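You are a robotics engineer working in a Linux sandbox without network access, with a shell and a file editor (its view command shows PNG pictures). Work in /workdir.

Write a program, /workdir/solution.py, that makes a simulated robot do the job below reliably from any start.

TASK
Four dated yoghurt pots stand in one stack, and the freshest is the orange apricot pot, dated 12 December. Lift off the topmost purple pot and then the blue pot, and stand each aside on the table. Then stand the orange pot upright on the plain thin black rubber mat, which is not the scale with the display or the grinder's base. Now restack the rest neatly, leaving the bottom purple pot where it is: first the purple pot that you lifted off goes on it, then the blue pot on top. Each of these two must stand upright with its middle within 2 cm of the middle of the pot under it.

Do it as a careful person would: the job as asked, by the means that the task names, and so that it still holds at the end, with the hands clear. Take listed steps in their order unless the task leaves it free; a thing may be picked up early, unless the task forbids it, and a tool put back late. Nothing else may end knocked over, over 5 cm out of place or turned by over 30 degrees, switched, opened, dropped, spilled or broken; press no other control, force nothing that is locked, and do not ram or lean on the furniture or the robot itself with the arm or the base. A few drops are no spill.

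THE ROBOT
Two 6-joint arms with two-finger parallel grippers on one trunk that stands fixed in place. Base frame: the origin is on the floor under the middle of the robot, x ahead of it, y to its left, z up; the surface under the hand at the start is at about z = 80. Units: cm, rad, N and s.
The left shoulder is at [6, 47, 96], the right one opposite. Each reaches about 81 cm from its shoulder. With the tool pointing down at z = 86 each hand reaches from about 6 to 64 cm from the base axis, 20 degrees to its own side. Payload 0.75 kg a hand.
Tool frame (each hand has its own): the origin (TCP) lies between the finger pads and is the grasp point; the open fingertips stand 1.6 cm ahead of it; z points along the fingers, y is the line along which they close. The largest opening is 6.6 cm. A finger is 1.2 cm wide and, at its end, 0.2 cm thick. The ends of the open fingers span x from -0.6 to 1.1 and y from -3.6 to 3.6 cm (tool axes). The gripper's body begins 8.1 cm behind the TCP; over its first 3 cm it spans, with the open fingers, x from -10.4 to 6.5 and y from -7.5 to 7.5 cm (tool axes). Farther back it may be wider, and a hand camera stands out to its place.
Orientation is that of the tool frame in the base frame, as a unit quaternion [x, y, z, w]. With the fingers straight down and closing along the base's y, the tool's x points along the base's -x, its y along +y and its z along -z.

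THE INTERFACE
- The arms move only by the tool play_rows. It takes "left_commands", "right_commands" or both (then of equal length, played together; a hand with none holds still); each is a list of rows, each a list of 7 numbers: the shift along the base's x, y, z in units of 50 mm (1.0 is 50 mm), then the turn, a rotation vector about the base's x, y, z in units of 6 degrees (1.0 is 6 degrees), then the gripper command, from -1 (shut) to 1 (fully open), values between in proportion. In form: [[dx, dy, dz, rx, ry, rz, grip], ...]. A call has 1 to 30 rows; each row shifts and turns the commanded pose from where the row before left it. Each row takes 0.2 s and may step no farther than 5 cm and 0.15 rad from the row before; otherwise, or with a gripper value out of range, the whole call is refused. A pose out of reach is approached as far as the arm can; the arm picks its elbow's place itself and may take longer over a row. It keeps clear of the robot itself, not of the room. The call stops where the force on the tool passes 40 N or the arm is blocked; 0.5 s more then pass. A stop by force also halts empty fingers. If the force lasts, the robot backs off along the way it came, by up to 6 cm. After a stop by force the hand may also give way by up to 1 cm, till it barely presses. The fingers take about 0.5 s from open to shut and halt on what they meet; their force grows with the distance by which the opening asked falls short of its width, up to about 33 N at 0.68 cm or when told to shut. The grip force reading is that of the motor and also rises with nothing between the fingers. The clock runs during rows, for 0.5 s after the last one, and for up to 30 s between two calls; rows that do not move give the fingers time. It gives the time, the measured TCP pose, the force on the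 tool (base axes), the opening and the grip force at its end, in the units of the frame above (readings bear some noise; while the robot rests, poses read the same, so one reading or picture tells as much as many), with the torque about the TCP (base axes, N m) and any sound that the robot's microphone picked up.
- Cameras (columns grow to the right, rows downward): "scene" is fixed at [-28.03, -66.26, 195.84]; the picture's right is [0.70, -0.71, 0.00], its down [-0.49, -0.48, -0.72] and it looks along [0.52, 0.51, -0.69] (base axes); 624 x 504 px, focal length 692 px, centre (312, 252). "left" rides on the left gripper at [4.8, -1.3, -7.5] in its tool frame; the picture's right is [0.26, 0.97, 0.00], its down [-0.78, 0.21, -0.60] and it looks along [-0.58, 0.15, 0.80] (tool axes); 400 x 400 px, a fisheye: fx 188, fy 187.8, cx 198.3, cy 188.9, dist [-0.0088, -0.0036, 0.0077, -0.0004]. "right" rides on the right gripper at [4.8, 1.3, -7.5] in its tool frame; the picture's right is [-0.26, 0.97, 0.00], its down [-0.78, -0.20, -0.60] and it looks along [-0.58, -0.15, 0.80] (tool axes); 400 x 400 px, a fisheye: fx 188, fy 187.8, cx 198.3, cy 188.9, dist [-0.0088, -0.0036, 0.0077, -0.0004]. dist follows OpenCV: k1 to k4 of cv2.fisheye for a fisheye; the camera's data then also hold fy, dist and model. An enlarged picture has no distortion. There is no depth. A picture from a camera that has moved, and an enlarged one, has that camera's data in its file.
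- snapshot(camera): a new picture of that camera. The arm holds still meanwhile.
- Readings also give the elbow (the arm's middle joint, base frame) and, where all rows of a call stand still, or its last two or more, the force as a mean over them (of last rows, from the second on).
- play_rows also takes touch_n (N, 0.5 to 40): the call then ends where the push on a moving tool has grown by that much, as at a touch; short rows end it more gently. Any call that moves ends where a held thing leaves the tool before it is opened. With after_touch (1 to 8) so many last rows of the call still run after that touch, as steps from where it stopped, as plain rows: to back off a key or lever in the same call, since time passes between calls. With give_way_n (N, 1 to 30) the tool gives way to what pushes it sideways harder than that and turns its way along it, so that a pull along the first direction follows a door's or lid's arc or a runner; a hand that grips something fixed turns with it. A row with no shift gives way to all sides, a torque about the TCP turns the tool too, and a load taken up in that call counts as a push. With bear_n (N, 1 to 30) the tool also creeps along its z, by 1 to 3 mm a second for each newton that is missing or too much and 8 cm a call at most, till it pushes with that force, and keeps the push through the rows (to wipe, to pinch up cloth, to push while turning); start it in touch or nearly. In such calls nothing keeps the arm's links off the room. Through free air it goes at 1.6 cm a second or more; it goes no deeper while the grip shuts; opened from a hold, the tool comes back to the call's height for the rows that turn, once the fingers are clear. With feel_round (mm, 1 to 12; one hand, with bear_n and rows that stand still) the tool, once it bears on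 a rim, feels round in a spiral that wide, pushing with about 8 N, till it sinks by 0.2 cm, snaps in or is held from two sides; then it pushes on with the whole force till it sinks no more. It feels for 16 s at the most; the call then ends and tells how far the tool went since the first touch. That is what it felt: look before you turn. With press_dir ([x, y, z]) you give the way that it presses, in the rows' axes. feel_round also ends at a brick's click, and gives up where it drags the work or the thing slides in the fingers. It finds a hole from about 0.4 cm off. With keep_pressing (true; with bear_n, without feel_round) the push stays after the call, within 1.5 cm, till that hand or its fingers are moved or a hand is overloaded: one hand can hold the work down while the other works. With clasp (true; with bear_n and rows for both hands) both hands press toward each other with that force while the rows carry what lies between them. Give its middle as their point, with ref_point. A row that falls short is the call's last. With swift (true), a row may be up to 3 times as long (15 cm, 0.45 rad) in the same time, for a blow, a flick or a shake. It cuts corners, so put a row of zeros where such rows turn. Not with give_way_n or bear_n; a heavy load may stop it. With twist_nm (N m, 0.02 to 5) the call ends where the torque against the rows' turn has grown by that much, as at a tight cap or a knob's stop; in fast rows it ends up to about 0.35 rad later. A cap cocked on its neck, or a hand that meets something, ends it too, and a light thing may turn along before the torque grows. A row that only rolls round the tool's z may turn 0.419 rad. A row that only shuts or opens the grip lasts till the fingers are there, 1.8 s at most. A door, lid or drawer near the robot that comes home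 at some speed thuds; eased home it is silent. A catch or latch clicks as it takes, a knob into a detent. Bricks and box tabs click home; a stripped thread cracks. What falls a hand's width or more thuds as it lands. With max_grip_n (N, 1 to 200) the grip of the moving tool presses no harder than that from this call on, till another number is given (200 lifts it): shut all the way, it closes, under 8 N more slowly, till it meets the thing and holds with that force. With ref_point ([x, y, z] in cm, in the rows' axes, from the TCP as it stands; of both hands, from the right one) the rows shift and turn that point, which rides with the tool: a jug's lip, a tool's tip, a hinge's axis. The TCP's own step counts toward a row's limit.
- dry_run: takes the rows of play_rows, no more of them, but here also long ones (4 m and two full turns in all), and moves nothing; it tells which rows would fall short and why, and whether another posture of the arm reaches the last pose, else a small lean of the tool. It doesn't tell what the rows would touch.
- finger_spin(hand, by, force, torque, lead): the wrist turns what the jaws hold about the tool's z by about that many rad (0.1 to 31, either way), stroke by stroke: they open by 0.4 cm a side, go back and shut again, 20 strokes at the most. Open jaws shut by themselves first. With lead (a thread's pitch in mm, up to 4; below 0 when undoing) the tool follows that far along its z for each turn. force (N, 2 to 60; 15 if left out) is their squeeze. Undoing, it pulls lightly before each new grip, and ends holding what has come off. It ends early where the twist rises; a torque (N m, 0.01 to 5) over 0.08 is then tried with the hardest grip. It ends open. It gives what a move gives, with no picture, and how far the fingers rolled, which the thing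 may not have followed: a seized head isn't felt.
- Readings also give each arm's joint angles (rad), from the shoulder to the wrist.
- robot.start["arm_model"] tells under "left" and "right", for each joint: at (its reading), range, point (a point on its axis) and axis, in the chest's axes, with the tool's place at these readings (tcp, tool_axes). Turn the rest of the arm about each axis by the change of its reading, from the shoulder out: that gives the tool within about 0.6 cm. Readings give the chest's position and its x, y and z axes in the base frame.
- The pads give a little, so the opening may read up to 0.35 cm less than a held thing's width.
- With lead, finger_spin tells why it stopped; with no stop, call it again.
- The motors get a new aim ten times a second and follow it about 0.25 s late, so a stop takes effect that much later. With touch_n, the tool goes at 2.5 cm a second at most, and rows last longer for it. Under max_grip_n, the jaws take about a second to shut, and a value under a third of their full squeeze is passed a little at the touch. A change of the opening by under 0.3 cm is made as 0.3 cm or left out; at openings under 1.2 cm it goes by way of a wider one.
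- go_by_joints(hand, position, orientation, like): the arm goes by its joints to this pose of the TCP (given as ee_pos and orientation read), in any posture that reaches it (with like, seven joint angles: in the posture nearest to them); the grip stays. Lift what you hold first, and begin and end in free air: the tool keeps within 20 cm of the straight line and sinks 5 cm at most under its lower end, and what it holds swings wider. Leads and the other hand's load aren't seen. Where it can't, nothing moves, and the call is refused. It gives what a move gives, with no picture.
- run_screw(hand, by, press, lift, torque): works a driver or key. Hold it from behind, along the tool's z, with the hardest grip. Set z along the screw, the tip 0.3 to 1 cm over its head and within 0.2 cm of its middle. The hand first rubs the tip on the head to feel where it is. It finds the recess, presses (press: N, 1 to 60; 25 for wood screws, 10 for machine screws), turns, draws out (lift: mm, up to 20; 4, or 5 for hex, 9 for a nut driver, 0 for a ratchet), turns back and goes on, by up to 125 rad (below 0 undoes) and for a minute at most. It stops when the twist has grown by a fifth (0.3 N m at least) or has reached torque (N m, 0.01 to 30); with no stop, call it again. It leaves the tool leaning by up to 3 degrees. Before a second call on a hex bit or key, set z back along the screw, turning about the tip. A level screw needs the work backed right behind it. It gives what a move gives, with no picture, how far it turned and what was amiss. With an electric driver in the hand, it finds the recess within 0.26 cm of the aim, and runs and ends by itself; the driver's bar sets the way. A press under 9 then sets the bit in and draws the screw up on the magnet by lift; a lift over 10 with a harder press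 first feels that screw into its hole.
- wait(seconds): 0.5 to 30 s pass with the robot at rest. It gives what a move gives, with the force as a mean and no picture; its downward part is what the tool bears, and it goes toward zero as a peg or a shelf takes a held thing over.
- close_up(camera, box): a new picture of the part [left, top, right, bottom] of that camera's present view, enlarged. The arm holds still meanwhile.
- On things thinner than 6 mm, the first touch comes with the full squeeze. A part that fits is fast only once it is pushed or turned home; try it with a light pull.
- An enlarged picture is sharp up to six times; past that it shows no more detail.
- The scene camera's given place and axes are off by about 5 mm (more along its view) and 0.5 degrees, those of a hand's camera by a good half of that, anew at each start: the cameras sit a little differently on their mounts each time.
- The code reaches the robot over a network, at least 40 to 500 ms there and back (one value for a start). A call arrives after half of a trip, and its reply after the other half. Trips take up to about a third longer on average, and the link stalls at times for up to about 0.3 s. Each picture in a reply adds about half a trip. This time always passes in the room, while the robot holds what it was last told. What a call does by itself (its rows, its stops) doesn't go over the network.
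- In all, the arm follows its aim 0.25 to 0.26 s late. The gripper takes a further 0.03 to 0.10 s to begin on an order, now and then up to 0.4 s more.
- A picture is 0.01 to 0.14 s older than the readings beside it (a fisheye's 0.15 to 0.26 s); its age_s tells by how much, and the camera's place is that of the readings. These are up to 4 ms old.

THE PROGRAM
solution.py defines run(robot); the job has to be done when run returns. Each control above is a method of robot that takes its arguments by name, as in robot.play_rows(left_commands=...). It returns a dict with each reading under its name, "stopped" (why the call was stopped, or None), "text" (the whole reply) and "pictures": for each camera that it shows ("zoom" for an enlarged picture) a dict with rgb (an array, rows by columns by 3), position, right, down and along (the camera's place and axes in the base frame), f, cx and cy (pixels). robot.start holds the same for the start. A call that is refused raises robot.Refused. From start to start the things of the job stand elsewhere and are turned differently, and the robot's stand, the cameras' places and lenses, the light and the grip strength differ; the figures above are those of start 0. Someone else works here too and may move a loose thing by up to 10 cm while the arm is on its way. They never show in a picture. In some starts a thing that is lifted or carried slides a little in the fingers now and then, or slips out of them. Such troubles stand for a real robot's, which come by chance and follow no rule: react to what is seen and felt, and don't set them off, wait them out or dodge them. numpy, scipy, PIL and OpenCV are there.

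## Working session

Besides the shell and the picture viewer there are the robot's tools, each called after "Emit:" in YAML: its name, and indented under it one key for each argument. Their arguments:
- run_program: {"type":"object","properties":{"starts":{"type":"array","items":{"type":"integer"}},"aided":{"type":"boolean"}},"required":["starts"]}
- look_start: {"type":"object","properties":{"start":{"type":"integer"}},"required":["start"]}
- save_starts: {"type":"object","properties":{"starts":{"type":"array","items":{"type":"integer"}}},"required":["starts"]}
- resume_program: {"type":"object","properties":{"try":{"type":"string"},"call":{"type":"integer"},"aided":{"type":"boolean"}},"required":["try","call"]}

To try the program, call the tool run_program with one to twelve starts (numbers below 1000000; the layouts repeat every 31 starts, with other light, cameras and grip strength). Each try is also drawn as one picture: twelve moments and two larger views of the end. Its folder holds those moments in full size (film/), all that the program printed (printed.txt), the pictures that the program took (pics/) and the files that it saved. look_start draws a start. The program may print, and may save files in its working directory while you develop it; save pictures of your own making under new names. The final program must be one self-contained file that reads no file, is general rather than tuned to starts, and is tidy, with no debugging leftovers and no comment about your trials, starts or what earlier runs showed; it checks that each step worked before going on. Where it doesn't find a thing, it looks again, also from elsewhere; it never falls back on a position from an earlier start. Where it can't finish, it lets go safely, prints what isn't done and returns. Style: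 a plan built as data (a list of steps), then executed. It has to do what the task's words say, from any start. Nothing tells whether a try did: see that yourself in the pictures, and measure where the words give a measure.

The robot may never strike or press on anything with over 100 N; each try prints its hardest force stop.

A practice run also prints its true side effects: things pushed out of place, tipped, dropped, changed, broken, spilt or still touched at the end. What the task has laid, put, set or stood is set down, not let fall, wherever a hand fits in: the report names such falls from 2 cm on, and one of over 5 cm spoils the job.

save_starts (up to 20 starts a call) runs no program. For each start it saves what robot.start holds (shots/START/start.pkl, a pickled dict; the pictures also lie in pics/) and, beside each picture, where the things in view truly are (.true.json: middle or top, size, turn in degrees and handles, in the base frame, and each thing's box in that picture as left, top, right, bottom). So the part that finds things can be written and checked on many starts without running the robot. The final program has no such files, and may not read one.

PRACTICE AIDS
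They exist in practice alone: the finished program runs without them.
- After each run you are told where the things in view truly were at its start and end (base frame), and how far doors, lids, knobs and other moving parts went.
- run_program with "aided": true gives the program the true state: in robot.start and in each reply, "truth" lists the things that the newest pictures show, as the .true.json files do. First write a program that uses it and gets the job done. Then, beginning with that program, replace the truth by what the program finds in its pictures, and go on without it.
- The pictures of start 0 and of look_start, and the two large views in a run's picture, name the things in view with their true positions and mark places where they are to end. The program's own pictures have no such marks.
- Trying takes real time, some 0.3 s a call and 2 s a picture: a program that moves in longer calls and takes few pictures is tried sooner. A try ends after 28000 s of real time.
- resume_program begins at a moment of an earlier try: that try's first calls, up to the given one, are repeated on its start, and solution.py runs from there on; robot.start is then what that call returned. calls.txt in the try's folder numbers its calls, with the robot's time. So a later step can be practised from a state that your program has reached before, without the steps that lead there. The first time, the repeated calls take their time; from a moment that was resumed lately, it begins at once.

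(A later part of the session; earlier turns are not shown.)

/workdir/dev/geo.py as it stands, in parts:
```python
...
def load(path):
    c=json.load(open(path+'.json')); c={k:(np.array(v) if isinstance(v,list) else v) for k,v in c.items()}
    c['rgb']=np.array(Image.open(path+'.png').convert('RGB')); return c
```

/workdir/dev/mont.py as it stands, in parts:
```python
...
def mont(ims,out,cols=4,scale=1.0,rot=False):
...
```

```bash
cd /workdir && ls && ls dev runs && wc -l dev/*.py && cat dev/build.sh && cat dev/vision.py
```

```text
dev
pics
runs
shots
solution.py
start0
dev:
base.py
build.sh
control.py
dbg.py
fingerfit.py
geo.py
harness.py
mont.py
offs.pkl
t1.py
t2.py
t3.py
t4.py
vision.py

runs:
003_start3
004_start3
005_start3
006_start3
007_start0
007_start1
007_start10
007_start28
   28 dev/base.py
  347 dev/control.py
   13 dev/dbg.py
   84 dev/fingerfit.py
    5 dev/geo.py
   31 dev/harness.py
   10 dev/mont.py
   26 dev/t1.py
   32 dev/t2.py
   34 dev/t3.py
   14 dev/t4.py
  392 dev/vision.py
 1016 total
cd /workdir; cat dev/vision.py dev/control.py dev/harness.py > solution.py; python3 -c "import solution"
import math
from dataclasses import dataclass, field, replace
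from itertools import product

import cv2
import numpy as np
from scipy.spatial.transform import Rotation

# Lengths are in cm and angles in rad.
UP = np.array([0.0, 0.0, 1.0])
TABLE_Z = 80.0

# A pot is a cone with a printed sleeve, a bare collar and a flat lid wider than the jaws.
POT_HEIGHT = 6.72
FOOT_RADIUS = 2.55
TAPER = 0.093
RIM_RADIUS = 3.4
LID_WHITE_RADIUS = 2.97
SLEEVE = (0.52, 5.56)
# Direction in (log red/green, log blue/green) from bare plastic to each print.
HUES = {"purple": (0.5, 0.87), "blue": (-0.8, 0.6), "orange": (0.65, -0.76)}

TO_TONE = np.array([[1 / 3, 1, 0], [1 / 3, -1, -1], [1 / 3, 0, 1]], np.float32)

# Outline of the +y finger as the hand camera sees it (tool frame, y from the pad).
FINGER_OUTLINE = np.array([[2.13, 2.58, -4.36], [0.83, 0.07, 1.82],
                           [-0.17, 0.02, 1.71], [-2.73, 0.71, -5.75]])
FULL_GAP = 6.6


def unit(v):
    return v / np.maximum(np.linalg.norm(v, axis=-1, keepdims=True), 1e-9)


def dot(a, b):
    return (a * b).sum(-1)


def turn(rotation_vector):
    return Rotation.from_rotvec(rotation_vector).as_matrix()


def angle_between(a, b):
    return math.acos(float(np.clip(dot(unit(a), unit(b)), -1, 1)))


def lattice(*ranges):
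    """All points of a grid given as (half width, step) along each axis."""
    axes = [np.arange(-round(half / step), round(half / step) + 1) * step for half, step in ranges]
    return np.stack(np.meshgrid(*axes, indexing="ij"), -1).reshape(-1, len(axes))


# ---------------------------------------------------------------- pictures

class View:
    """A picture, its camera, and the slopes of its log brightness and hue."""

    def __init__(self, picture, eye=None, axes=None):
        self.picture = picture
        self.rgb = picture["rgb"]
        self.eye = np.array(picture["position"] if eye is None else eye, float)
        self.axes = np.array([picture[k] for k in ("right", "down", "along")]) if axes is None else axes
        light = self.rgb.astype(np.float32) + 12
        sharp, around = cv2.GaussianBlur(light, (0, 0), 0.8), cv2.GaussianBlur(light, (0, 0), 3.0)
        self.tone = np.log(sharp) @ TO_TONE
        self.slope_v, self.slope_u = (slope / around @ TO_TONE for slope in np.gradient(sharp, axis=(0, 1)))
        self.usable = np.zeros(self.rgb.shape[:2], np.uint8)
        self.usable[3:-3, 3:-3] = 1
        if "dist" in picture:
            v, u = np.indices(self.usable.shape)
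            self.usable[np.hypot(u - picture["cx"], v - picture["cy"]) > picture["f"]] = 0

    def project(self, points):
        p = self.picture
        d = (points - self.eye) @ self.axes.T
        if "dist" in p:
            r = np.maximum(np.hypot(d[..., 0], d[..., 1]), 1e-9)
            t = np.arctan2(r, d[..., 2])
            k, t2 = p["dist"], np.minimum(t * t, 3.0)
            scale = t * (1 + t2 * (k[0] + t2 * (k[1] + t2 * (k[2] + t2 * k[3])))) / r
        else:
            scale = 1 / np.maximum(d[..., 2], 1e-3)
        return np.stack([p["cx"] + p["f"] * scale * d[..., 0],
                         p["cy"] + p.get("fy", p["f"]) * scale * d[..., 1]], -1)

    def pixel_size(self, point):
        """Width of one pixel at the given point."""
        return float(np.linalg.norm(point - self.eye)) / self.picture["f"]

    @staticmethod
    def sample(image, pixels):
        flat = np.clip(pixels, -9, 9999).astype(np.float32).reshape(-1, 2)
        rows = np.pad(flat, ((0, -len(flat) % 256), (0, 0))).reshape(-1, 256, 2)
        values = cv2.remap(image, rows, None, cv2.INTER_LINEAR).reshape(-1, *image.shape[2:])
        return values[:len(flat)].reshape(pixels.shape[:-1] + image.shape[2:])

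    def sees(self, points):
        return self.sample(self.usable, self.project(points)) > 0

    def hide(self, points, margin=2):
        """Leave out what lies behind the convex hull of these points."""
        hull = cv2.convexHull(np.clip(self.project(points), -5000, 5000).round().astype(np.int32))
        cv2.fillConvexPoly(self.usable, hull, 0)
        cv2.polylines(self.usable, [hull], True, 0, 2 * margin + 1)

    def curve(self, points, tangents):
        """Pixels and pixel normals of points on a curve."""
        pixels = self.project(points)
        along = unit(self.project(points + 0.02 * tangents) - pixels)
        return pixels, np.stack([-along[..., 1], along[..., 0]], -1)

    def edge(self, pixels, normals, signature):
        """How well each pixel shows the expected edge; a zero signature accepts any contrast."""
        su, sv = self.sample(self.slope_u, pixels), self.sample(self.slope_v, pixels)
        nu, nv = normals[..., :1].astype(np.float32), normals[..., 1:].astype(np.float32)
        across, along = su * nu + sv * nv, sv * nu - su * nv
        any_edge = np.sqrt(dot(across, across)) - np.sqrt(dot(along, along))
        this_edge = dot(across, signature) - 0.5 * np.abs(dot(along, signature))
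        return np.where(signature.any(-1), this_edge, any_edge)


def saturate(strength):
    return strength / (np.abs(strength) + 0.04)


def edge_score(view, points, tangents, signature, weight):
    """Mean edge support (at most 1) of each outline in a batch."""
    pixels, normals = view.curve(points, tangents)
    seen = weight * (view.sample(view.usable, pixels) > 0)
    support = dot(saturate(view.edge(pixels, normals, signature)), seen)
    return support / np.maximum(seen.sum(-1), 0.6 * weight.sum(-1) + 1e-9)


def snap_to_edges(view, outline, spread, reaches=(4, 4, 3, 2, 2, 1.5)):
    """Robust Gauss-Newton fit of outline(parameters) to the picture, from zero parameters."""
    count = len(spread)
    x = np.zeros(count)
    probes = np.vstack([np.zeros(count), 1e-3 * np.eye(count)])
    for reach in reaches:
        points, tangents, signature, weight = outline(x + probes)
        pixels, normals = view.curve(points[0], tangents[0])
        jacobian = dot(view.project(points[1:]) - pixels, normals).T / 1e-3
        steps = np.linspace(-reach, reach, 25)
        line = pixels + steps[:, None, None] * normals
        strength = view.edge(line, normals, signature) * (view.sample(view.usable, line) > 0)
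        best = (strength * np.exp(-0.5 * (steps / (1.5 * reach)) ** 2)[:, None]).argmax(0)
        trust = weight[0] * np.maximum(saturate(strength[best, np.arange(len(best))]), 0)
        trust = trust * (np.abs(steps[best]) < reach)
        change = np.zeros(count)
        prior = np.diag(1 / np.square(spread))
        for _ in range(4):
            w = trust / (1 + ((steps[best] - jacobian @ change) / (0.4 * reach)) ** 2)
            change = np.linalg.solve(jacobian.T @ (w[:, None] * jacobian) + prior,
                                     jacobian.T @ (w * steps[best]) - prior @ x)
        x = x + change
    return x, float(edge_score(view, *outline(x[None]))[0])


# ---------------------------------------------------------------- the hand camera's mount

def finger_edges():
    """Points and tangents along the outlines of both open fingers."""
    points, tangents = [], []
    for side in (1, -1):
        corners = (FINGER_OUTLINE + [0, FULL_GAP / 2, 0]) * [1, side, 1]
        for a, b, count in zip(corners, corners[1:], (16, 4, 28)):
            points.append(a + (np.arange(count)[:, None] + 0.5) / count * (b - a))
            tangents.append(np.tile(side * unit(b - a), (count, 1)))
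    return np.vstack(points), np.vstack(tangents)


def finger_hull(side, gap):
    """Points that enclose one finger at this opening (tool frame)."""
    corners = np.vstack([FINGER_OUTLINE, [[2.6, 3.4, -3.4], [2.6, 5.5, -6.0], [-2.0, 4.0, -7.5]]])
    corners = np.vstack([corners, (corners + np.roll(corners, 1, 0)) / 2])
    return (corners + [0, gap / 2, 0]) * [1, side, 1]


def fit_mount(picture, eye, axes):
    """The camera's true place in the tool frame, from where it sees the open fingers."""
    view = View(picture, eye, axes)
    points, tangents = finger_edges()
    darker_inside = np.tile([1.0, 0.5, 0.0], (len(points), 1))

    def outline(x):
        moved = eye + np.einsum("nmi,nij->nmj", points - eye - x[:, None, :3], turn(x[:, 3:]))
        return moved, np.broadcast_to(tangents, moved.shape), darker_inside, np.ones(moved.shape[:2])

    shifts = lattice((0.9, 0.09), (0.72, 0.09), (0.9, 0.15))
    shifts = np.hstack([shifts, np.zeros_like(shifts)])
    first = shifts[edge_score(view, *outline(shifts)).argmax()]
    x, score = snap_to_edges(view, lambda x: outline(first + x), [0.4] * 3 + [0.006] * 3, (3, 2, 2, 1.5))
    x = first + x
    return eye + x[:3], axes @ turn(x[3:]).T, score


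# ---------------------------------------------------------------- pots

@dataclass
class Sighting:
    foot: np.ndarray
    axis: np.ndarray
    score: float = 0.0

    def at(self, height):
        return self.foot + height * self.axis

    @property
    def middle(self):
        return self.at(POT_HEIGHT / 2)

    @property
    def top(self):
        return self.at(POT_HEIGHT)


def pot_hull(pot):
    """Points round the foot and the rim of a pot."""
    angles = np.linspace(0, 2 * np.pi, 24, endpoint=False)
    ring = np.column_stack([np.cos(angles), np.sin(angles)]) @ np.linalg.svd(pot.axis[None])[2][1:]
    return np.vstack([pot.foot + FOOT_RADIUS * ring, pot.top + RIM_RADIUS * ring])


def pot_outline(feet, axes, eye, colour, covered=False):
    """Edges of a batch of pots as seen from eye: points, tangents, signatures and weights."""
    axes = np.broadcast_to(axes, feet.shape)
    eye_height = dot(eye - feet, axes)[:, None]
    level = eye - feet - eye_height * axes
    distance = np.maximum(np.linalg.norm(level, axis=1, keepdims=True), 1e-3)
    front = level / distance
    aside = np.cross(axes, front)
    limb = np.arccos(np.clip((FOOT_RADIUS + TAPER * eye_height) / distance, -1, 0.999))
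    from_above = eye_height > POT_HEIGHT + 0.12 * distance
    open_lid = from_above & (not covered)
    to_print = np.array([0.0, *HUES[colour]])
    parts = []

    def add(angle, height, radius, signature, weight, ring=True):
        angle, height, radius, weight = np.broadcast_arrays(angle, height, radius, weight, limb)[:4]
        cos, sin = np.cos(angle), np.sin(angle)
        local = np.stack([radius * cos, radius * sin, height], -1)
        tangent = np.stack([-sin, cos, 0 * cos] if ring else [TAPER * cos, TAPER * sin, 1 + 0 * cos], -1)
        parts.append((local, tangent, np.tile(signature, (angle.shape[1], 1)), weight))

    def wall(height):
        return FOOT_RADIUS + TAPER * height

    heights = np.linspace(0.6, 5.9, 14)[None]
    arc = limb * np.linspace(-0.8, 0.8, 14)
    near, far = np.linspace(-1.5, 1.5, 16)[None], np.linspace(1.7, 2 * np.pi - 1.7, 14)[None]
    for side in (1, -1):
        add(side * limb, heights, wall(heights), 0 * to_print, 1.3, ring=False)
    add(arc, SLEEVE[1], wall(SLEEVE[1]), to_print, 1.0)
    add(arc, SLEEVE[0], wall(SLEEVE[0]), -to_print, 1.0)
    add(near, POT_HEIGHT, RIM_RADIUS, 0 * to_print, 0.8)
    add(far, POT_HEIGHT, RIM_RADIUS, 0 * to_print, 0.8 * open_lid)
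    add(np.hstack([near, far])[:, ::2], POT_HEIGHT, LID_WHITE_RADIUS, to_print, 0.6 * open_lid)

    local, tangents, weight = (np.concatenate([p[i] for p in parts], 1) for i in (0, 1, 3))
    rise = POT_HEIGHT - local[..., 2]
    share = rise / np.maximum(eye_height - local[..., 2], 1e-3)
    crossing = np.hypot(local[..., 0] + share * (distance - local[..., 0]), (1 - share) * local[..., 1])
    under_lid = (rise > 0) & (share < 1) & (crossing < RIM_RADIUS + 0.1)
    frame = np.stack([front, aside, axes], 1)
    return (feet[:, None] + local @ frame, tangents @ frame,
            np.vstack([p[2] for p in parts]).astype(np.float32), weight * ~under_lid)


def pot_scores(view, feet, axes, colour, covered=False):
    axes = np.broadcast_to(axes, feet.shape)
    return np.concatenate([
        edge_score(view, *pot_outline(feet[i:i + 1000], axes[i:i + 1000], view.eye, colour, covered))
        for i in range(0, len(feet), 1000)])


def refine_pot(view, guess, colour, covered=False, lean=0.05, spread=(1.0, 1.0, 1.0)):
    """Fit a pot's place and lean, starting within a few pixels of it."""
    across = np.linalg.svd(guess.axis[None])[2][1:]

    def place(x):
        axes = unit(guess.axis + x[:, 3:] @ across)
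        return guess.middle + x[:, :3] - POT_HEIGHT / 2 * axes, axes

    x, score = snap_to_edges(view, lambda x: pot_outline(*place(x), view.eye, colour, covered),
                             [*spread, lean, lean])
    feet, axes = place(x[None])
    return Sighting(feet[0], axes[0], score)


def distinct_peaks(points, scores, apart, count):
    """Indices of the best scores whose points lie apart from each other."""
    scores, chosen = scores.copy(), []
    while len(chosen) < count and np.isfinite(scores.max()):
        chosen.append(int(scores.argmax()))
        scores[np.linalg.norm(points - points[chosen[-1]], axis=1) < apart] = -np.inf
    return chosen


def find_pot(view, guess, colour, reach, covered=False):
    """The best-fitting pot of this colour within about reach of the guess."""
    sight = unit(guess.middle - view.eye)
    aside = unit(np.cross(guess.axis, sight))
    step = 1.6 * view.pixel_size(guess.middle)
    depth_step = min(step * np.linalg.norm(guess.middle - view.eye) / 3.4, reach)
    shifts = lattice((reach, depth_step), (reach, step), (reach, step))
    feet = guess.foot + shifts @ np.array([sight, aside, np.cross(sight, aside)])
    scores = pot_scores(view, feet, guess.axis, colour, covered)
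    fits = [refine_pot(view, Sighting(feet[i], guess.axis), colour, covered)
            for i in distinct_peaks(feet, scores, 3 * step, 6)]
    return max(fits, key=lambda fit: fit.score)


# ---------------------------------------------------------------- the table top

WORK_AREA = np.array([[24.0, -45.0], [76.0, 55.0]])
MAT_SIZE = np.array([20.0, 13.0])
MAT_THICKNESS = 0.6
MAP_STEP = 0.5


def table_grid(middle, halves, step, z=TABLE_Z):
    flat = np.asarray(middle)[:2] + lattice((halves[0], step), (halves[1], step))
    return np.column_stack([flat, np.full(len(flat), z)])


def find_piles(view, colours, middle, halves, z=TABLE_Z, count=3):
    """Likely feet of a straight pile of these colours (bottom first), with their scores."""
    step = 1.6 * view.pixel_size(np.array([*middle[:2], z]))
    feet = table_grid(middle, halves, step, z)
    feet = feet[view.sees(feet + UP * POT_HEIGHT / 2)]
    scores = np.zeros(len(feet))
    for level, colour in reversed(list(enumerate(colours))):
        if len(feet) == 0:
            return []
        scores += pot_scores(view, feet + level * POT_HEIGHT * UP, UP, colour, level + 1 < len(colours))
        keep = np.argsort(-scores)[:max(len(feet) // 4, 500)]
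        feet, scores = feet[keep], scores[keep]
    return [Sighting(feet[i], UP, scores[i] / len(colours)) for i in distinct_peaks(feet, scores, 4, count)]


class TableMap:
    """A view laid flat on the table, with each cell rated as bare wood and as black rubber."""

    def __init__(self, view, middle, halves, z=TABLE_Z):
        shape = [2 * round(half / MAP_STEP) + 1 for half in halves]
        self.cells = table_grid(middle, halves, MAP_STEP, z).reshape(*shape, 3)
        pixels = view.project(self.cells)
        self.seen = view.sample(view.usable, pixels) > 0
        self.tone = view.sample(view.tone, pixels)
        redness = self.tone[..., 1] - self.tone[..., 2]
        wood = self.tone[self.seen & (redness >= np.median(redness[self.seen]))] if self.seen.any() else np.ones((1, 3))
        self.wood_tone = np.median(wood, 0)
        share = redness / (self.wood_tone[1] - self.wood_tone[2])
        self.grey = np.clip((0.52 - share) / 0.14, -1, 1) * self.seen
        brighter = self.tone[..., 0] - self.wood_tone[0]
        off_hue = np.linalg.norm(self.tone[..., 1:] - self.wood_tone[1:], axis=-1)
        self.wood = self.seen & (off_hue < 0.42 * np.linalg.norm(self.wood_tone[1:])) & (brighter < 0.7)
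        self.rubber = np.minimum(self.grey, np.clip((0.75 - brighter) / 0.2, -1, 1)) * self.seen


@dataclass
class Mat:
    middle: np.ndarray
    yaw: float
    score: float

    def margin(self, point):
        """How far inside the mat's edge a point lies."""
        local = (turn(-self.yaw * UP) @ (point - self.middle))[:2]
        return float((MAT_SIZE / 2 - np.abs(local)).min())


def find_mat(view, middle, halves, z=TABLE_Z):
    """The dark patch of the mat's size with bare wood all round it."""
    plan = TableMap(view, middle, np.asarray(halves) + 14, z + MAT_THICKNESS / 2)
    offsets = lattice((14, MAP_STEP), (14, MAP_STEP))
    side = round(math.sqrt(len(offsets)))
    best = Mat(np.zeros(3), 0.0, -1.0)
    for yaw in np.radians(np.arange(0, 180, 4)):
        beyond = (np.abs(offsets @ turn(yaw * UP)[:2, :2]) - MAT_SIZE / 2).reshape(side, side, 2)
        out = beyond.max(-1)

        def mean(image, region):
            return cv2.filter2D(image.astype(np.float32), -1, region / np.float32(region.sum()),
                                borderType=cv2.BORDER_CONSTANT)

        inside = np.minimum(mean(plan.rubber, out < -0.3), mean(plan.rubber, (out < -0.3) & (out > -2)))
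        score = (inside + mean(-plan.grey, (out > 0.3) & (out < 2))) / 2
        i = np.unravel_index(score.argmax(), score.shape)
        if score[i] > best.score:
            best = Mat(plan.cells[i] + UP * MAT_THICKNESS / 2, yaw, float(score[i]))
    return best
```

```bash
cd /workdir && cat dev/control.py dev/harness.py
```

```text
# ---------------------------------------------------------------- arms

class Trouble(Exception):
    """A step went wrong in a way that another attempt may mend."""


PITCH = math.radians(34)
GRIP_HEIGHT = 3.3
GRIP_LEAD = 0.3
GRIP_FORCE = 12.0
HELD_GAP = (4.6, 6.3)
DEAD_ANGLE = np.array([0.001, 0.002, 0.002, 0.006, 0.02])
MAX_LEAD = 0.06


def tool_frame(shoulder, pose):
    """Place and axes of the tool for a pose (azimuth, radius, z, pitch, roll) about the shoulder."""
    azimuth, radius, z, pitch, roll = pose
    ahead = np.array([math.cos(azimuth), math.sin(azimuth), 0.0])
    aside = np.cross(UP, ahead)
    along = math.cos(pitch) * ahead - math.sin(pitch) * UP
    axes = turn(roll * along) @ np.column_stack([np.cross(aside, along), aside, along])
    return np.array([*shoulder[:2], z]) + radius * ahead, axes


class Arm:
    """One arm, steered in the upright plane through its shoulder so that the wrist never flips."""

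    def __init__(self, robot, side):
        self.robot, self.side = robot, side
        self.reading = robot.start
        self.shoulder = np.add(robot.start["arm_model"][side]["point"][1], robot.start["chest position"])
        points = np.array(robot.start["arm_model"][side]["point"])
        chain = np.array([points[1], points[3], points[5], robot.start["arm_model"][side]["tcp"]])
        self.links = np.linalg.norm(np.diff(chain, axis=0), axis=1)
        self.leads = {}
        self.aim = self.pose()
        self.home = self.aim.copy()
        self.grip = 1.0
        self.up = UP
        self.held = None
        picture = robot.start["pictures"][side]
        place, axes = self.frame()
        self.eye, self.eye_axes, score = fit_mount(picture, (picture["position"] - place) @ axes,
                                                   View(picture).axes @ axes)

    def read(self, name):
        return self.reading[f"{self.side}_{name}"]

    def frame(self):
        return np.array(self.read("ee_pos")), Rotation.from_quat(self.read("orientation")).as_matrix()

    def polar(self, point):
        dx, dy = point[:2] - self.shoulder[:2]
        return np.array([math.atan2(dy, dx), math.hypot(dx, dy), point[2]])

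    def pose(self):
        place, axes = self.frame()
        where = self.polar(place)
        ahead = np.array([math.cos(where[0]), math.sin(where[0]), 0.0])
        pitch = math.atan2(-axes[2, 2], axes[:, 2] @ ahead)
        level = tool_frame(self.shoulder, [*where, pitch, 0])[1]
        return np.array([*where, pitch, math.atan2(-axes[:, 1] @ level[:, 0], axes[:, 1] @ level[:, 1])])

    def joints(self, pose):
        """Swing, shoulder, elbow, wrist and roll angles that give a pose; None if it is out of reach."""
        azimuth, radius, z, pitch, roll = pose
        upper, fore, hand = self.links
        out, rise = radius - hand * math.cos(pitch), z - self.shoulder[2] + hand * math.sin(pitch)
        cosine = (out ** 2 + rise ** 2 - upper ** 2 - fore ** 2) / (2 * upper * fore)
        bend = math.acos(np.clip(cosine, -1, 1))
        lift = math.atan2(rise, out) + math.atan2(fore * math.sin(bend), upper + fore * math.cos(bend))
        return np.array([azimuth, lift, bend, pitch + lift - bend, roll])

    def pose_of(self, joints):
        azimuth, lift, bend, wrist, roll = joints
        slopes = np.array([lift, lift - bend, lift - bend - wrist])
        return np.array([azimuth, self.links @ np.cos(slopes), self.shoulder[2] + self.links @ np.sin(slopes),
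                         -slopes[2], roll])

    def play(self, rows, **options):
        self.reading = self.robot.play_rows(**{f"{self.side}_commands": rows}, **options)
        if self.reading["stopped"] or "out of reach" in self.reading["text"]:
            self.aim = self.pose()
            raise Trouble(f"the {self.side} arm stopped short: {self.reading['stopped'] or 'out of reach'}")

    def steer(self, *aims, speed=4.0):
        """Lead the commanded pose through these poses, easing in and out of each leg."""
        rows = []
        for aim in aims:
            span = aim - self.aim
            length = math.hypot(span[0] * max(aim[1], self.aim[1]), span[1], span[2])
            if length < 0.01 and np.abs(span[3:]).max() < 1e-3:
                continue
            count = math.ceil(1.57 * max(length / speed, np.linalg.norm(span[[0, 3, 4]]) / 0.13))
            shares = (1 - np.cos(np.linspace(0, np.pi, count + 1))) / 2
            frames = [tool_frame(self.shoulder, self.aim + share * span) for share in shares]
            for (p0, a0), (p1, a1) in zip(frames, frames[1:]):
                spin = Rotation.from_matrix(a1 @ a0.T).as_rotvec()
                rows.append([*((p1 - p0) / 5).tolist(), *(spin / math.radians(6)).tolist(), self.grip])
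            self.aim = np.array(aim, float)
        for i in range(0, len(rows), 30):
            self.play(rows[i:i + 30])

    def glide(self, *goals, speed=4.0):
        """One pass through the goals, each joint's command leading it by what its friction needs."""
        loaded = self.held is not None
        here = self.joints(self.pose())
        lead = self.joints(self.aim) - here
        aims = []
        for goal in goals:
            start, here = here, self.joints(goal)
            ways = np.sign(here - start) * (np.abs(here - start) > DEAD_ANGLE)
            lead = np.array([self.leads.get((joint, way, loaded), self.leads.get((joint, way, False), lead[joint]))
                             for joint, way in enumerate(ways)])
            if np.abs(here - start)[1:4].max() > 0.04 and not aims:
                aims.append(self.pose_of(start + 0.2 * (self.joints(self.aim) - start) + 0.8 * lead))
            aims.append(self.pose_of(here + lead))
        self.steer(*aims, speed=speed)
        now = self.joints(self.pose())
        lead = self.joints(self.aim) - now
        for joint, way in enumerate(ways):
            if way:
                stuck = abs(now[joint] - start[joint]) < 0.25 * abs(here[joint] - start[joint])
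                self.leads[joint, way, loaded] = np.clip(lead[joint] + stuck * way * 0.0015, -MAX_LEAD, MAX_LEAD)
        note("  glide", "dq", 100*(here-start)[:4], "lead", 100*lead[:4], "err", (self.pose() - goals[-1])[:4] * [goals[-1][1], 1, 1, 57])

    def miss(self, goal):
        """How far the goal lies to the side, ahead and above."""
        return (goal - self.pose())[:3] * [goal[1], 1, 1]

    def go(self, *goals, within=(0.8, 1.0, 0.8), speed=4.0):
        """Move through the goals and correct until the readings are at the last one."""
        self.glide(*goals, speed=speed)
        for _ in range(5):
            if (np.abs(self.miss(goals[-1])) <= within).all():
                break
            self.glide(goals[-1], speed=speed)

    def shifted(self, shift, pitch=None, roll=None):
        """The pose that the tool has after this shift (base axes)."""
        return np.array([*self.polar(self.frame()[0] + shift),
                         self.aim[3] if pitch is None else pitch, self.aim[4] if roll is None else roll])

    def set_grip(self, grip):
        self.grip = grip
        self.play([[0.0] * 6 + [grip]] * 3, max_grip_n=GRIP_FORCE)

    def look(self):
        """A picture from the hand, with the fingers left out."""
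        picture = self.robot.snapshot(camera=self.side)["pictures"][self.side]
        place, axes = self.frame()
        view = View(picture, place + axes @ self.eye, self.eye_axes @ axes.T)
        for side in (1, -1):
            view.hide(place + finger_hull(side, self.read("finger_gap")) @ axes.T)
        return view

    def level_wrist(self):
        """Pitch and roll to command so that the hand truly has the working pitch and no roll."""
        azimuth = self.aim[0]
        ahead = np.array([math.cos(azimuth), math.sin(azimuth), 0.0])
        return PITCH + self.up @ ahead, -(self.up @ np.cross(UP, ahead)) / math.cos(PITCH)

    def learn_up(self, pot):
        self.up = unit(self.up + 1.5 * pot.axis)


# ---------------------------------------------------------------- the job

@dataclass
class Pot:
    name: str
    colour: str
    foot: np.ndarray = None
    support: str = "table"


@dataclass(frozen=True)
class Step:
    pot: str
    onto: str


STACK = [("bottom purple", "purple"), ("orange", "orange"), ("blue", "blue"), ("upper purple", "purple")]
PLAN = [
    Step("upper purple", onto="table"),
    Step("blue", onto="table"),
    Step("orange", onto="mat"),
    Step("upper purple", onto="bottom purple"),
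    Step("blue", onto="upper purple"),
]
SURE = 0.36


class Job:
    def __init__(self, robot):
        self.robot = robot
        self.arms = {side: Arm(robot, side) for side in ("left", "right")}
        self.pots = {name: Pot(name, colour) for name, colour in STACK}
        self.mat = None

    def survey(self):
        view = View(self.robot.start["pictures"]["scene"])
        middle, halves = WORK_AREA.mean(0), np.ptp(WORK_AREA, axis=0) / 2
        pile = find_piles(view, [colour for _, colour in STACK], middle, halves)[0]
        support = "table"
        for level, pot in enumerate(self.pots.values()):
            pot.foot, pot.support, support = pile.at(level * POT_HEIGHT), support, pot.name
        self.mat = find_mat(view, middle, halves)

    def sight(self, arm, pot, reach, view=None, tag=""):
        view = view or arm.look()
        seen = find_pot(view, Sighting(pot.foot, arm.up), pot.colour, reach)
        note("sight", tag, pot.name, "d", seen.foot - pot.foot, "at", seen.foot, "lean", np.degrees(seen.axis[:2]), seen.score, fit=(view, seen, pot.colour))
        if seen.score < SURE:
            raise Trouble(f"the {pot.name} pot is not where it was")
        pot.foot = seen.middle - arm.up * POT_HEIGHT / 2
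        return seen

    def grip_pose(self, arm, pot, standoff, above=0.0):
        where = arm.polar(pot.foot + GRIP_HEIGHT * arm.up) + [0, -GRIP_LEAD - standoff, above]
        return np.array([*where, *arm.level_wrist()])

    def travel(self, arm, goal, carried=None, **options):
        """Up, across and down to the goal, high enough to clear the pots along the way."""
        now = arm.pose()
        path = np.array([tool_frame(arm.shoulder, pose)[0][:2] for pose in np.linspace(now, goal, 20)])
        high = max([TABLE_Z + 10, goal[2]] + [pot.foot[2] + POT_HEIGHT + 5.5 for pot in self.pots.values() if pot is not carried
                                  and np.linalg.norm(path - pot.foot[:2], axis=1).min() < 11])
        if min(now[1], goal[1]) < 34:
            high = max(high, TABLE_Z + 20)
        legs = [np.array([*now[:2], high, *now[3:]])] if now[2] < high - 0.8 else []
        if goal[2] < high or (carried and goal[2] < now[2] - 1):
            legs.append(np.array([*goal[:2], max(high, now[2]) if carried else high, *goal[3:]]))
        arm.go(*legs, goal, **options)

    def pick(self, arm, pot):
        self.travel(arm, self.grip_pose(arm, pot, 12, 1.0))
        arm.learn_up(self.sight(arm, pot, 4.0, tag="far"))
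        for standoff, tolerance in ((3.5, (0.3, 0.8, 0.7)), (0.0, (0.22, 0.45, 0.45))):
            for _ in range(4):
                arm.go(self.grip_pose(arm, pot, standoff), within=np.multiply(tolerance, 0.6), speed=1.5)
                seen = self.sight(arm, pot, 1.2, tag=str(standoff))
                if standoff:
                    arm.learn_up(seen)
                miss = arm.miss(self.grip_pose(arm, pot, standoff))
                note("miss", miss)
                if (np.abs(miss) < tolerance).all():
                    break
        arm.set_grip(-1.0)
        note("gap", arm.read("finger_gap"), arm.read("grip_force"))
        if not HELD_GAP[0] < arm.read("finger_gap") < HELD_GAP[1]:
            raise Trouble(f"the {pot.name} pot is not between the fingers")
        place, axes = arm.frame()
        arm.held = Sighting((pot.foot - place) @ axes, arm.up @ axes)
        arm.go(arm.shifted(2.8 * UP, *arm.level_wrist()), within=(0.6, 1.0, 0.6), speed=1.5)
        self.sight_held(arm, pot)

    def sight_held(self, arm, pot):
        view = arm.look()
        place, axes = arm.frame()
        guess = Sighting(place + axes @ arm.held.foot, axes @ arm.held.axis)
        seen = find_pot(view, guess, pot.colour, 1.0)
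        arm.held = Sighting((seen.foot - place) @ axes, seen.axis @ axes)
        note("held", seen.foot - guess.foot, "lean", np.degrees(seen.axis[:2] - arm.up[:2]), seen.score, "gap", arm.read("finger_gap"), fit=(view, seen, pot.colour))
        view.hide(pot_hull(seen), 3)
        return view

    def hover_pose(self, arm, spot, above, back=0.0):
        """The pose that holds the pot's foot this far above and short of a spot."""
        pitch, roll = arm.level_wrist()
        where = arm.polar(spot) + [0, -back, above]
        place, axes = tool_frame(arm.shoulder, [*where, pitch, roll])
        return np.array([*arm.polar(place - axes @ arm.held.foot), pitch, roll])

    def touch_down(self, arm, spot):
        arm.go(self.hover_pose(arm, spot, 1.0), within=(0.2, 0.3, 0.5), speed=1.0)
        floor = self.hover_pose(arm, spot, 0.0)[2]
        arm.glide(self.hover_pose(arm, spot, min(arm.pose()[2] - floor - 0.4, 0.5)), speed=1.0)
        stalls = 0
        for _ in range(10):
            before = arm.pose()[2]
            arm.steer(arm.aim - [0, 0, 0.3, 0, 0])
            note("down", arm.pose()[2] - floor, "lag", (arm.pose() - arm.aim)[:3] * [50, 1, 1], "F", np.array(arm.read("contact_force")))
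            stalls = stalls + 1 if before - arm.pose()[2] < 0.12 and arm.pose()[2] < floor + 0.6 else 0
            if stalls == 2:
                break

    def release(self, arm, pot):
        place, axes = arm.frame()
        pot.foot = place + axes @ arm.held.foot
        arm.steer(arm.aim + [0, 0, 0.5, 0, 0])
        arm.set_grip(1.0)
        arm.held = None
        arm.glide(arm.pose() + [0, -11.5, 0.8, 0, 0], speed=2.0)
        self.sight(arm, pot, 1.5, tag="placed")

    def free_spot(self, arm):
        base = arm.polar(self.pots["bottom purple"].foot)
        taken = sum(pot.support == "table" for pot in self.pots.values())
        return tool_frame(arm.shoulder, [base[0] + 0.28 * taken, 50 - 3 * taken, TABLE_Z, 0, 0])[0]

    def move_pot(self, step):
        pot = self.pots[step.pot]
        arm = self.arms["right" if step.onto == "mat" else "left"]
        self.pick(arm, pot)
        if step.onto == "table":
            spot = self.free_spot(arm)
            self.travel(arm, self.hover_pose(arm, spot, 2.5), pot)
            self.sight_held(arm, pot)
        elif step.onto == "mat":
            self.travel(arm, self.hover_pose(arm, self.mat.middle, 9.0, 12.0), pot)
            view = self.sight_held(arm, pot)
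            mat = find_mat(view, self.mat.middle, (12, 12))
            note("mat", mat.middle, mat.score, self.mat.middle, fit=(view, None, None))
            spot = mat.middle
            arm.go(self.hover_pose(arm, spot, 2.5))
            self.sight_held(arm, pot)
        else:
            under = self.pots[step.onto]
            self.travel(arm, self.hover_pose(arm, under.foot + POT_HEIGHT * UP, 3.0, 4.0), pot)
            self.sight(arm, under, 2.5, self.sight_held(arm, pot), "under")
            arm.go(self.hover_pose(arm, under.foot + POT_HEIGHT * arm.up, 1.8), within=(0.3, 0.4, 0.5), speed=1.2)
            self.sight(arm, under, 1.0, self.sight_held(arm, pot), "under2")
            spot = under.foot + POT_HEIGHT * arm.up
        self.touch_down(arm, spot)
        self.release(arm, pot)
        pot.support = step.onto
        if step.onto == "mat" or (step.pot == "blue"):
            self.travel(arm, arm.home)


def run(robot):
    job = Job(robot)
    job.survey()
    try:
        for step in PLAN:
            note("STEP", step)
            job.move_pot(step)
    except Trouble as trouble:
        print("not done:", trouble)
        note("TROUBLE", trouble)
        robot.wait(seconds=2)
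        for c in ("scene", "left", "right"):
            robot.snapshot(camera=c)


import pickle as _pickle, traceback as _tb, time as _time
_LOG=[]; _TXT=[]; _STATE={'n':0,'truth':None,'clock':0}
np.set_printoptions(precision=2,suppress=True,linewidth=200)
def note(*a,fit=None):
    line=' '.join(('%.2f'%x if isinstance(x,float) else str(x)) for x in a)
    if fit is not None:
        v=fit[0]; _LOG.append(dict(n=_STATE['n'],line=line,picture=v.picture,eye=v.eye,axes=v.axes,usable=np.packbits(v.usable),fit=None if fit[1] is None else (fit[1].foot,fit[1].axis,fit[1].score),colour=fit[2],truth=_STATE['truth'],extra=fit[3:]))
        line='#%d '%(len(_LOG)-1)+line
    _TXT.append('[%d %.0fs] '%(_STATE['n'],_STATE['clock'])+line)
class _Spy:
    def __init__(s,r): s._r=r; s.start=r.start; s.Refused=r.Refused; s._pots={}
    def __getattr__(s,k):
        f=getattr(s._r,k)
        def g(**kw):
            _STATE['n']+=1; _t=_time.time(); r=f(**kw); _STATE[k]=_STATE.get(k,0)+_time.time()-_t; _STATE['clock']=r.get('clock',_STATE['clock'])
            if r.get('stopped'): note('STOPPED',r['stopped'])
            ex=[l for l in r['text'].split('\n') if k=='play_rows' and not l.startswith(('clock','left_','right_','chest','head','left joints','right joints'))]
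            if ex: note('TEXT',ex)
            if r.get('truth') is not None:
                _STATE['truth']=t=[(x['name'][:3],x['centre'],x.get('tilt'),x.get('yaw')) for x in r['truth'] if x['name'] in('yoghurt pot','tamping mat')]
                if r['pictures']: note('   truth',' '.join('%s%s/%s'%(a[0],str(b).replace(' ',''),c) for a,b,c,d in sorted(t,key=lambda q:(q[0],-q[1][2]))))
            return r
        return g
_run=run
def run(robot):
    try: _run(_Spy(robot))
    except Exception: note(_tb.format_exc()); print(_tb.format_exc()[-400:])
    note('WALL',{k:round(v) for k,v in _STATE.items() if k!='truth'})
    _pickle.dump(_LOG,open('log.pkl','wb')); open('notes.txt','w').write('\n'.join(_TXT)+'\n')
```

```bash
cd /workdir && ls runs/007_start10 runs/007_start10/pics runs/007_start10/film | head -80; grep -v glide runs/007_start10/notes.txt | cut -c1-260 | head -60; cat runs/007_start10/calls.txt | cut -c1-200 | head -30; cat dev/dbg.py dev/mont.py dev/geo.py dev/t4.py
```

```text
runs/007_start10:
calls.txt
film
film.png
log.pkl
notes.txt
pics
printed.txt
solution.py

runs/007_start10/film:
00_0s.png
01_6s.png
02_6s.png
03_11s.png
04_17s.png
05_17s.png
06_23s.png
07_23s.png
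08_30s.png
09_33s.png
10_33s.png
11_33s.png

runs/007_start10/pics:
000_left.json
000_left.png
000_right.json
000_right.png
000_scene.json
000_scene.png
003_left.json
003_left.png
006_left.json
006_left.png
009_left.json
009_left.png
015_left.json
015_left.png
017_left.json
017_left.png
027_left.json
027_left.png
029_scene.json
029_scene.png
030_left.json
030_left.png
031_right.json
031_right.png
[0 0s] STEP Step(pot='upper purple', onto='table')
[2 6s]    truth t[48.8,-11.1,80.3]/0 y[49.0,5.0,103.5]/0 y[49.0,5.0,96.8]/0 y[49.0,5.0,90.1]/0 y[49.0,5.0,83.4]/0
[2 6s] #0 sight far upper purple d [-0.66  1.99 -1.04] at [49.34  5.35 99.12] lean [ 0.13 -0.5 ] 0.65
[5 9s]    truth t[48.8,-11.1,80.3]/0 y[49.0,5.0,103.5]/0 y[49.0,5.0,96.8]/0 y[49.0,5.0,90.1]/0 y[49.0,5.0,83.4]/0
[5 9s] #1 sight 3.5 upper purple d [ 0.07 -0.02  0.19] at [49.42  5.3  99.31] lean [ 1.72 -0.72] 0.70
[5 9s] miss [0.13 0.14 0.34]
[7 11s]    truth t[48.8,-11.1,80.3]/0 y[49.0,5.0,103.5]/0 y[49.0,5.0,96.8]/0 y[49.0,5.0,90.1]/0 y[49.0,5.0,83.4]/0
[7 11s] #2 sight 0.0 upper purple d [-0.14 -0.08  0.11] at [49.37  5.2  99.43] lean [ 2.36 -0.89] 0.69
[7 11s] miss [-0.12  0.07  0.2 ]
[8 14s] gap 5.59 9.40
[12 17s]    truth t[48.8,-11.1,80.3]/0 y[49.1,5.3,106.4]/0 y[49.0,5.0,96.8]/0 y[49.0,5.0,90.1]/0 y[49.0,5.0,83.4]/0
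[12 17s] #3 held [ 0.    0.29 -0.  ] lean [ 1.51 -0.3 ] 0.66 gap 5.59
[14 21s]    truth t[48.8,-11.1,80.3]/0 y[49.0,5.0,96.8]/0 y[49.0,5.0,90.1]/0 y[45.3,25.3,85.4]/37 y[49.0,5.0,83.4]/0
[14 21s] #4 held [-0.79 -0.18 -0.68] lean [ 3.2  -0.02] 0.32 gap 5.82
[17 24s] down 0.48 lag [-0.17 -0.54 -0.15] F [-6.9  3.6  7.7]
[18 25s] down 0.44 lag [-0.16 -0.4   0.11] F [-6.9  3.2  9.5]
[22 30s]    truth t[48.8,-11.1,80.3]/0 y[49.0,5.0,96.8]/0 y[49.0,5.0,90.1]/0 y[49.0,5.0,83.4]/0 y[47.9,24.8,82.9]/82
[22 30s] #5 sight placed upper purple d [ 2.41  0.5  -0.47] at [49.9  24.82 79.96] lean [ 0.98 -2.28] 0.15
[22 30s] TROUBLE the upper purple pot is not where it was
[24 33s]    truth t[48.8,-11.1,80.3]/0 y[49.0,5.0,96.8]/0 y[49.0,5.0,90.1]/0 y[49.0,5.0,83.4]/0 y[47.9,24.8,82.9]/82
[25 33s]    truth t[48.8,-11.1,80.3]/0 y[49.0,5.0,96.8]/0 y[49.0,5.0,90.1]/0 y[49.0,5.0,83.4]/0 y[47.9,24.8,82.9]/82
[26 33s]    truth t[48.8,-11.1,80.3]/0 y[49.0,5.0,96.8]/0 y[49.0,5.0,90.1]/0 y[49.0,5.0,83.4]/0 y[47.9,24.8,82.9]/82
[26 33s] WALL {'n': 26, 'clock': 33, 'play_rows': 46, 'snapshot': 12, 'wait': 4}
1 6.0 s play_rows
2 6.0 s snapshot
3 8.6 s play_rows
4 9.4 s play_rows
5 9.5 s snapshot
6 11.2 s play_rows
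7 11.2 s snapshot
8 13.5 s play_rows
9 15.1 s play_rows
10 16.0 s play_rows
11 17.0 s play_rows
12 17.0 s snapshot
13 21.4 s play_rows
14 21.5 s snapshot
15 22.6 s play_rows
16 23.4 s play_rows
17 24.1 s play_rows
18 24.9 s play_rows
19 25.8 s play_rows
20 27.4 s play_rows
21 30.1 s play_rows
22 30.2 s snapshot
23 32.9 s wait
24 32.9 s snapshot
25 33.0 s snapshot
26 33.0 s snapshot
import cv2, numpy as np, pickle
from mont import mont
def draw(V,view,fits,scale=2,rot=False,crop=None):
    im=cv2.resize((255*(view.rgb/255)**.7).astype(np.uint8),None,fx=scale,fy=scale,interpolation=cv2.INTER_CUBIC)
    allp=[]
    for f,col,cov in fits:
        P,T,S,W=V.pot_outline(f.foot[None],f.axis,view.eye,col,cov)
        uv=view.project(P[0]); ok=view.sample(view.usable,uv[None])[0]>0; allp.append(uv)
        for (u,v),w,o in zip(uv,W[0],ok):
            if w>0 and abs(u)<5000 and abs(v)<5000: cv2.circle(im,(int((u+.5)*scale),int((v+.5)*scale)),1,(0,255,0) if o else (255,0,0),-1)
    if crop and allp:
        c=np.vstack(allp); c=(c.min(0)+c.max(0))/2*scale; im=cv2.getRectSubPix(im,(crop,crop),(float(c[0]),float(c[1])))
    return np.ascontiguousarray(im[::-1,::-1]) if rot else im
import sys,glob
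from PIL import Image
def mont(ims,out,cols=4,scale=1.0,rot=False):
    ims=[Image.fromarray(i) if not isinstance(i,Image.Image) else i for i in ims]
    if rot: ims=[i.rotate(180) for i in ims]
    ims=[i.resize((int(i.width*scale),int(i.height*scale)),Image.BICUBIC) for i in ims]
    w=max(i.width for i in ims);h=max(i.height for i in ims)
    W=Image.new('RGB',(w*min(cols,len(ims)),h*((len(ims)+cols-1)//cols)))
    for k,i in enumerate(ims): W.paste(i,((k%cols)*w,(k//cols)*h))
    W.save(out)
import numpy as np, json, cv2, pickle
from PIL import Image
def load(path):
    c=json.load(open(path+'.json')); c={k:(np.array(v) if isinstance(v,list) else v) for k,v in c.items()}
    c['rgb']=np.array(Image.open(path+'.png').convert('RGB')); return c
import sys,time,json; sys.path.insert(0,'/workdir/dev')
import vision as V; from vision import *; from dbg import *
np.set_printoptions(precision=1,suppress=True,linewidth=200)
COLS=['purple','orange','blue','purple']; ims=[]
for s in range(40):
    d=pickle.load(open(f'shots/{s}/start.pkl','rb')); T=json.load(open(f'shots/{s}/pics/000_scene.true.json'))['things']
    pot=np.array([x for x in T if x['name']=='yoghurt pot'][0]['centre']); mat=[x for x in T if x['name']=='tamping mat'][0]
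    v=View(d['pictures']['scene']); t=time.time(); mid=WORK_AREA.mean(0); hv=np.ptp(WORK_AREA,axis=0)/2
    P=find_piles(v,COLS,mid,hv); t1=time.time()-t
    m=find_mat(v,mid,hv); v2=View(d['pictures']['right']); m2=find_mat(v2,[50,-15],[20,25])
    print(s,(P[0].foot-pot)[:2],'%.2f %.2f %.1fs'%(P[0].score,P[1].score,t1),'| mat',(m.middle-mat['centre'])[:2],'%.2f'%m.score,'| hand',(m2.middle-mat['centre'])[:2],'%.2f'%m2.score)
    if s in (0,1,6,10,12,28,30,35):
        pl=TableMap(v,mid,hv+14); ims.append(np.dstack([pl.rubber,pl.grey,pl.grey])[::-1,::-1]*127+128)
mont([i.astype(np.uint8) for i in ims],'/tmp/a.png',4,1.5)
```

```bash
cd /workdir && python3 - <<'E'
import sys; sys.path.insert(0,'dev')
from mont import mont
from PIL import Image
d='runs/007_start10/pics/'
mont([Image.open(d+n+'.png').convert('RGB') for n in ['009_left','015_left','017_left','027_left']],'/tmp/a.png',4,1.0,rot=True)
E
cat runs/007_start10/pics/017_left.json | head -c 600; python3 -c "
import json;print(json.dumps(json.load(open('/workdir/shots/10/pics/000_scene.true.json')))[:2500])"
```

```text
{"position": [39.0, 27.64, 85.87], "right": [0.3223, 0.9215, -0.2171], "down": [0.0565, 0.2103, 0.976], "along": [0.945, -0.3268, 0.0157], "f": 188.0, "cx": 198.3, "cy": 188.9, "fy": 187.8, "dist": [-0.0088, -0.0036, 0.0077, -0.0004], "model": "fisheye", "age_s": 0.194}{"time_s": 0.0, "things": [{"name": "yoghurt pot", "centre": [49.0, 5.0, 103.5], "size": [6.8, 6.8, 6.7], "yaw": -90.0, "tilt": 0, "foot_top_z": [100.2, 106.9], "box": [236, 258, 276, 303]}, {"name": "wooden table", "top": [69.9, 30.0, 80.0], "size": [176.0, 83.8], "yaw": -90.0}, {"name": "yoghurt pot", "centre": [49.0, 5.0, 96.8], "size": [6.8, 6.8, 6.7], "yaw": -90.0, "tilt": 0, "foot_top_z": [93.5, 100.2], "box": [237, 293, 277,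 336]}, {"name": "yoghurt pot", "centre": [49.0, 5.0, 90.1], "size": [6.8, 6.8, 6.7], "yaw": -90.0, "tilt": 0, "foot_top_z": [86.7, 93.5], "box": [239, 325, 277, 367]}, {"name": "tamping mat", "centre": [48.8, -11.1, 80.3], "size": [20.0, 13.0, 0.6], "yaw": 138.0, "tilt": 0, "foot_top_z": [80.0, 80.6], "box": [271, 332, 346, 384]}, {"name": "yoghurt pot", "centre": [49.0, 5.0, 83.4], "size": [6.8, 6.8, 6.7], "yaw": -90.0, "tilt": 0, "foot_top_z": [80.0, 86.7], "box": [240, 355, 278, 397]}, {"name": "basket box lid", "centre": [64.0, 46.1, 86.4], "handles": [[61.9, 44.2, 86.6]], "moves": "turns", "axis": [-0.66, 0.75, 0.0], "pivot": [66.9, 48.6, 86.5], "now": -0.0, "shut_open": [0.0, 150.0], "box": [0, 431, 51, 460]}]}
```

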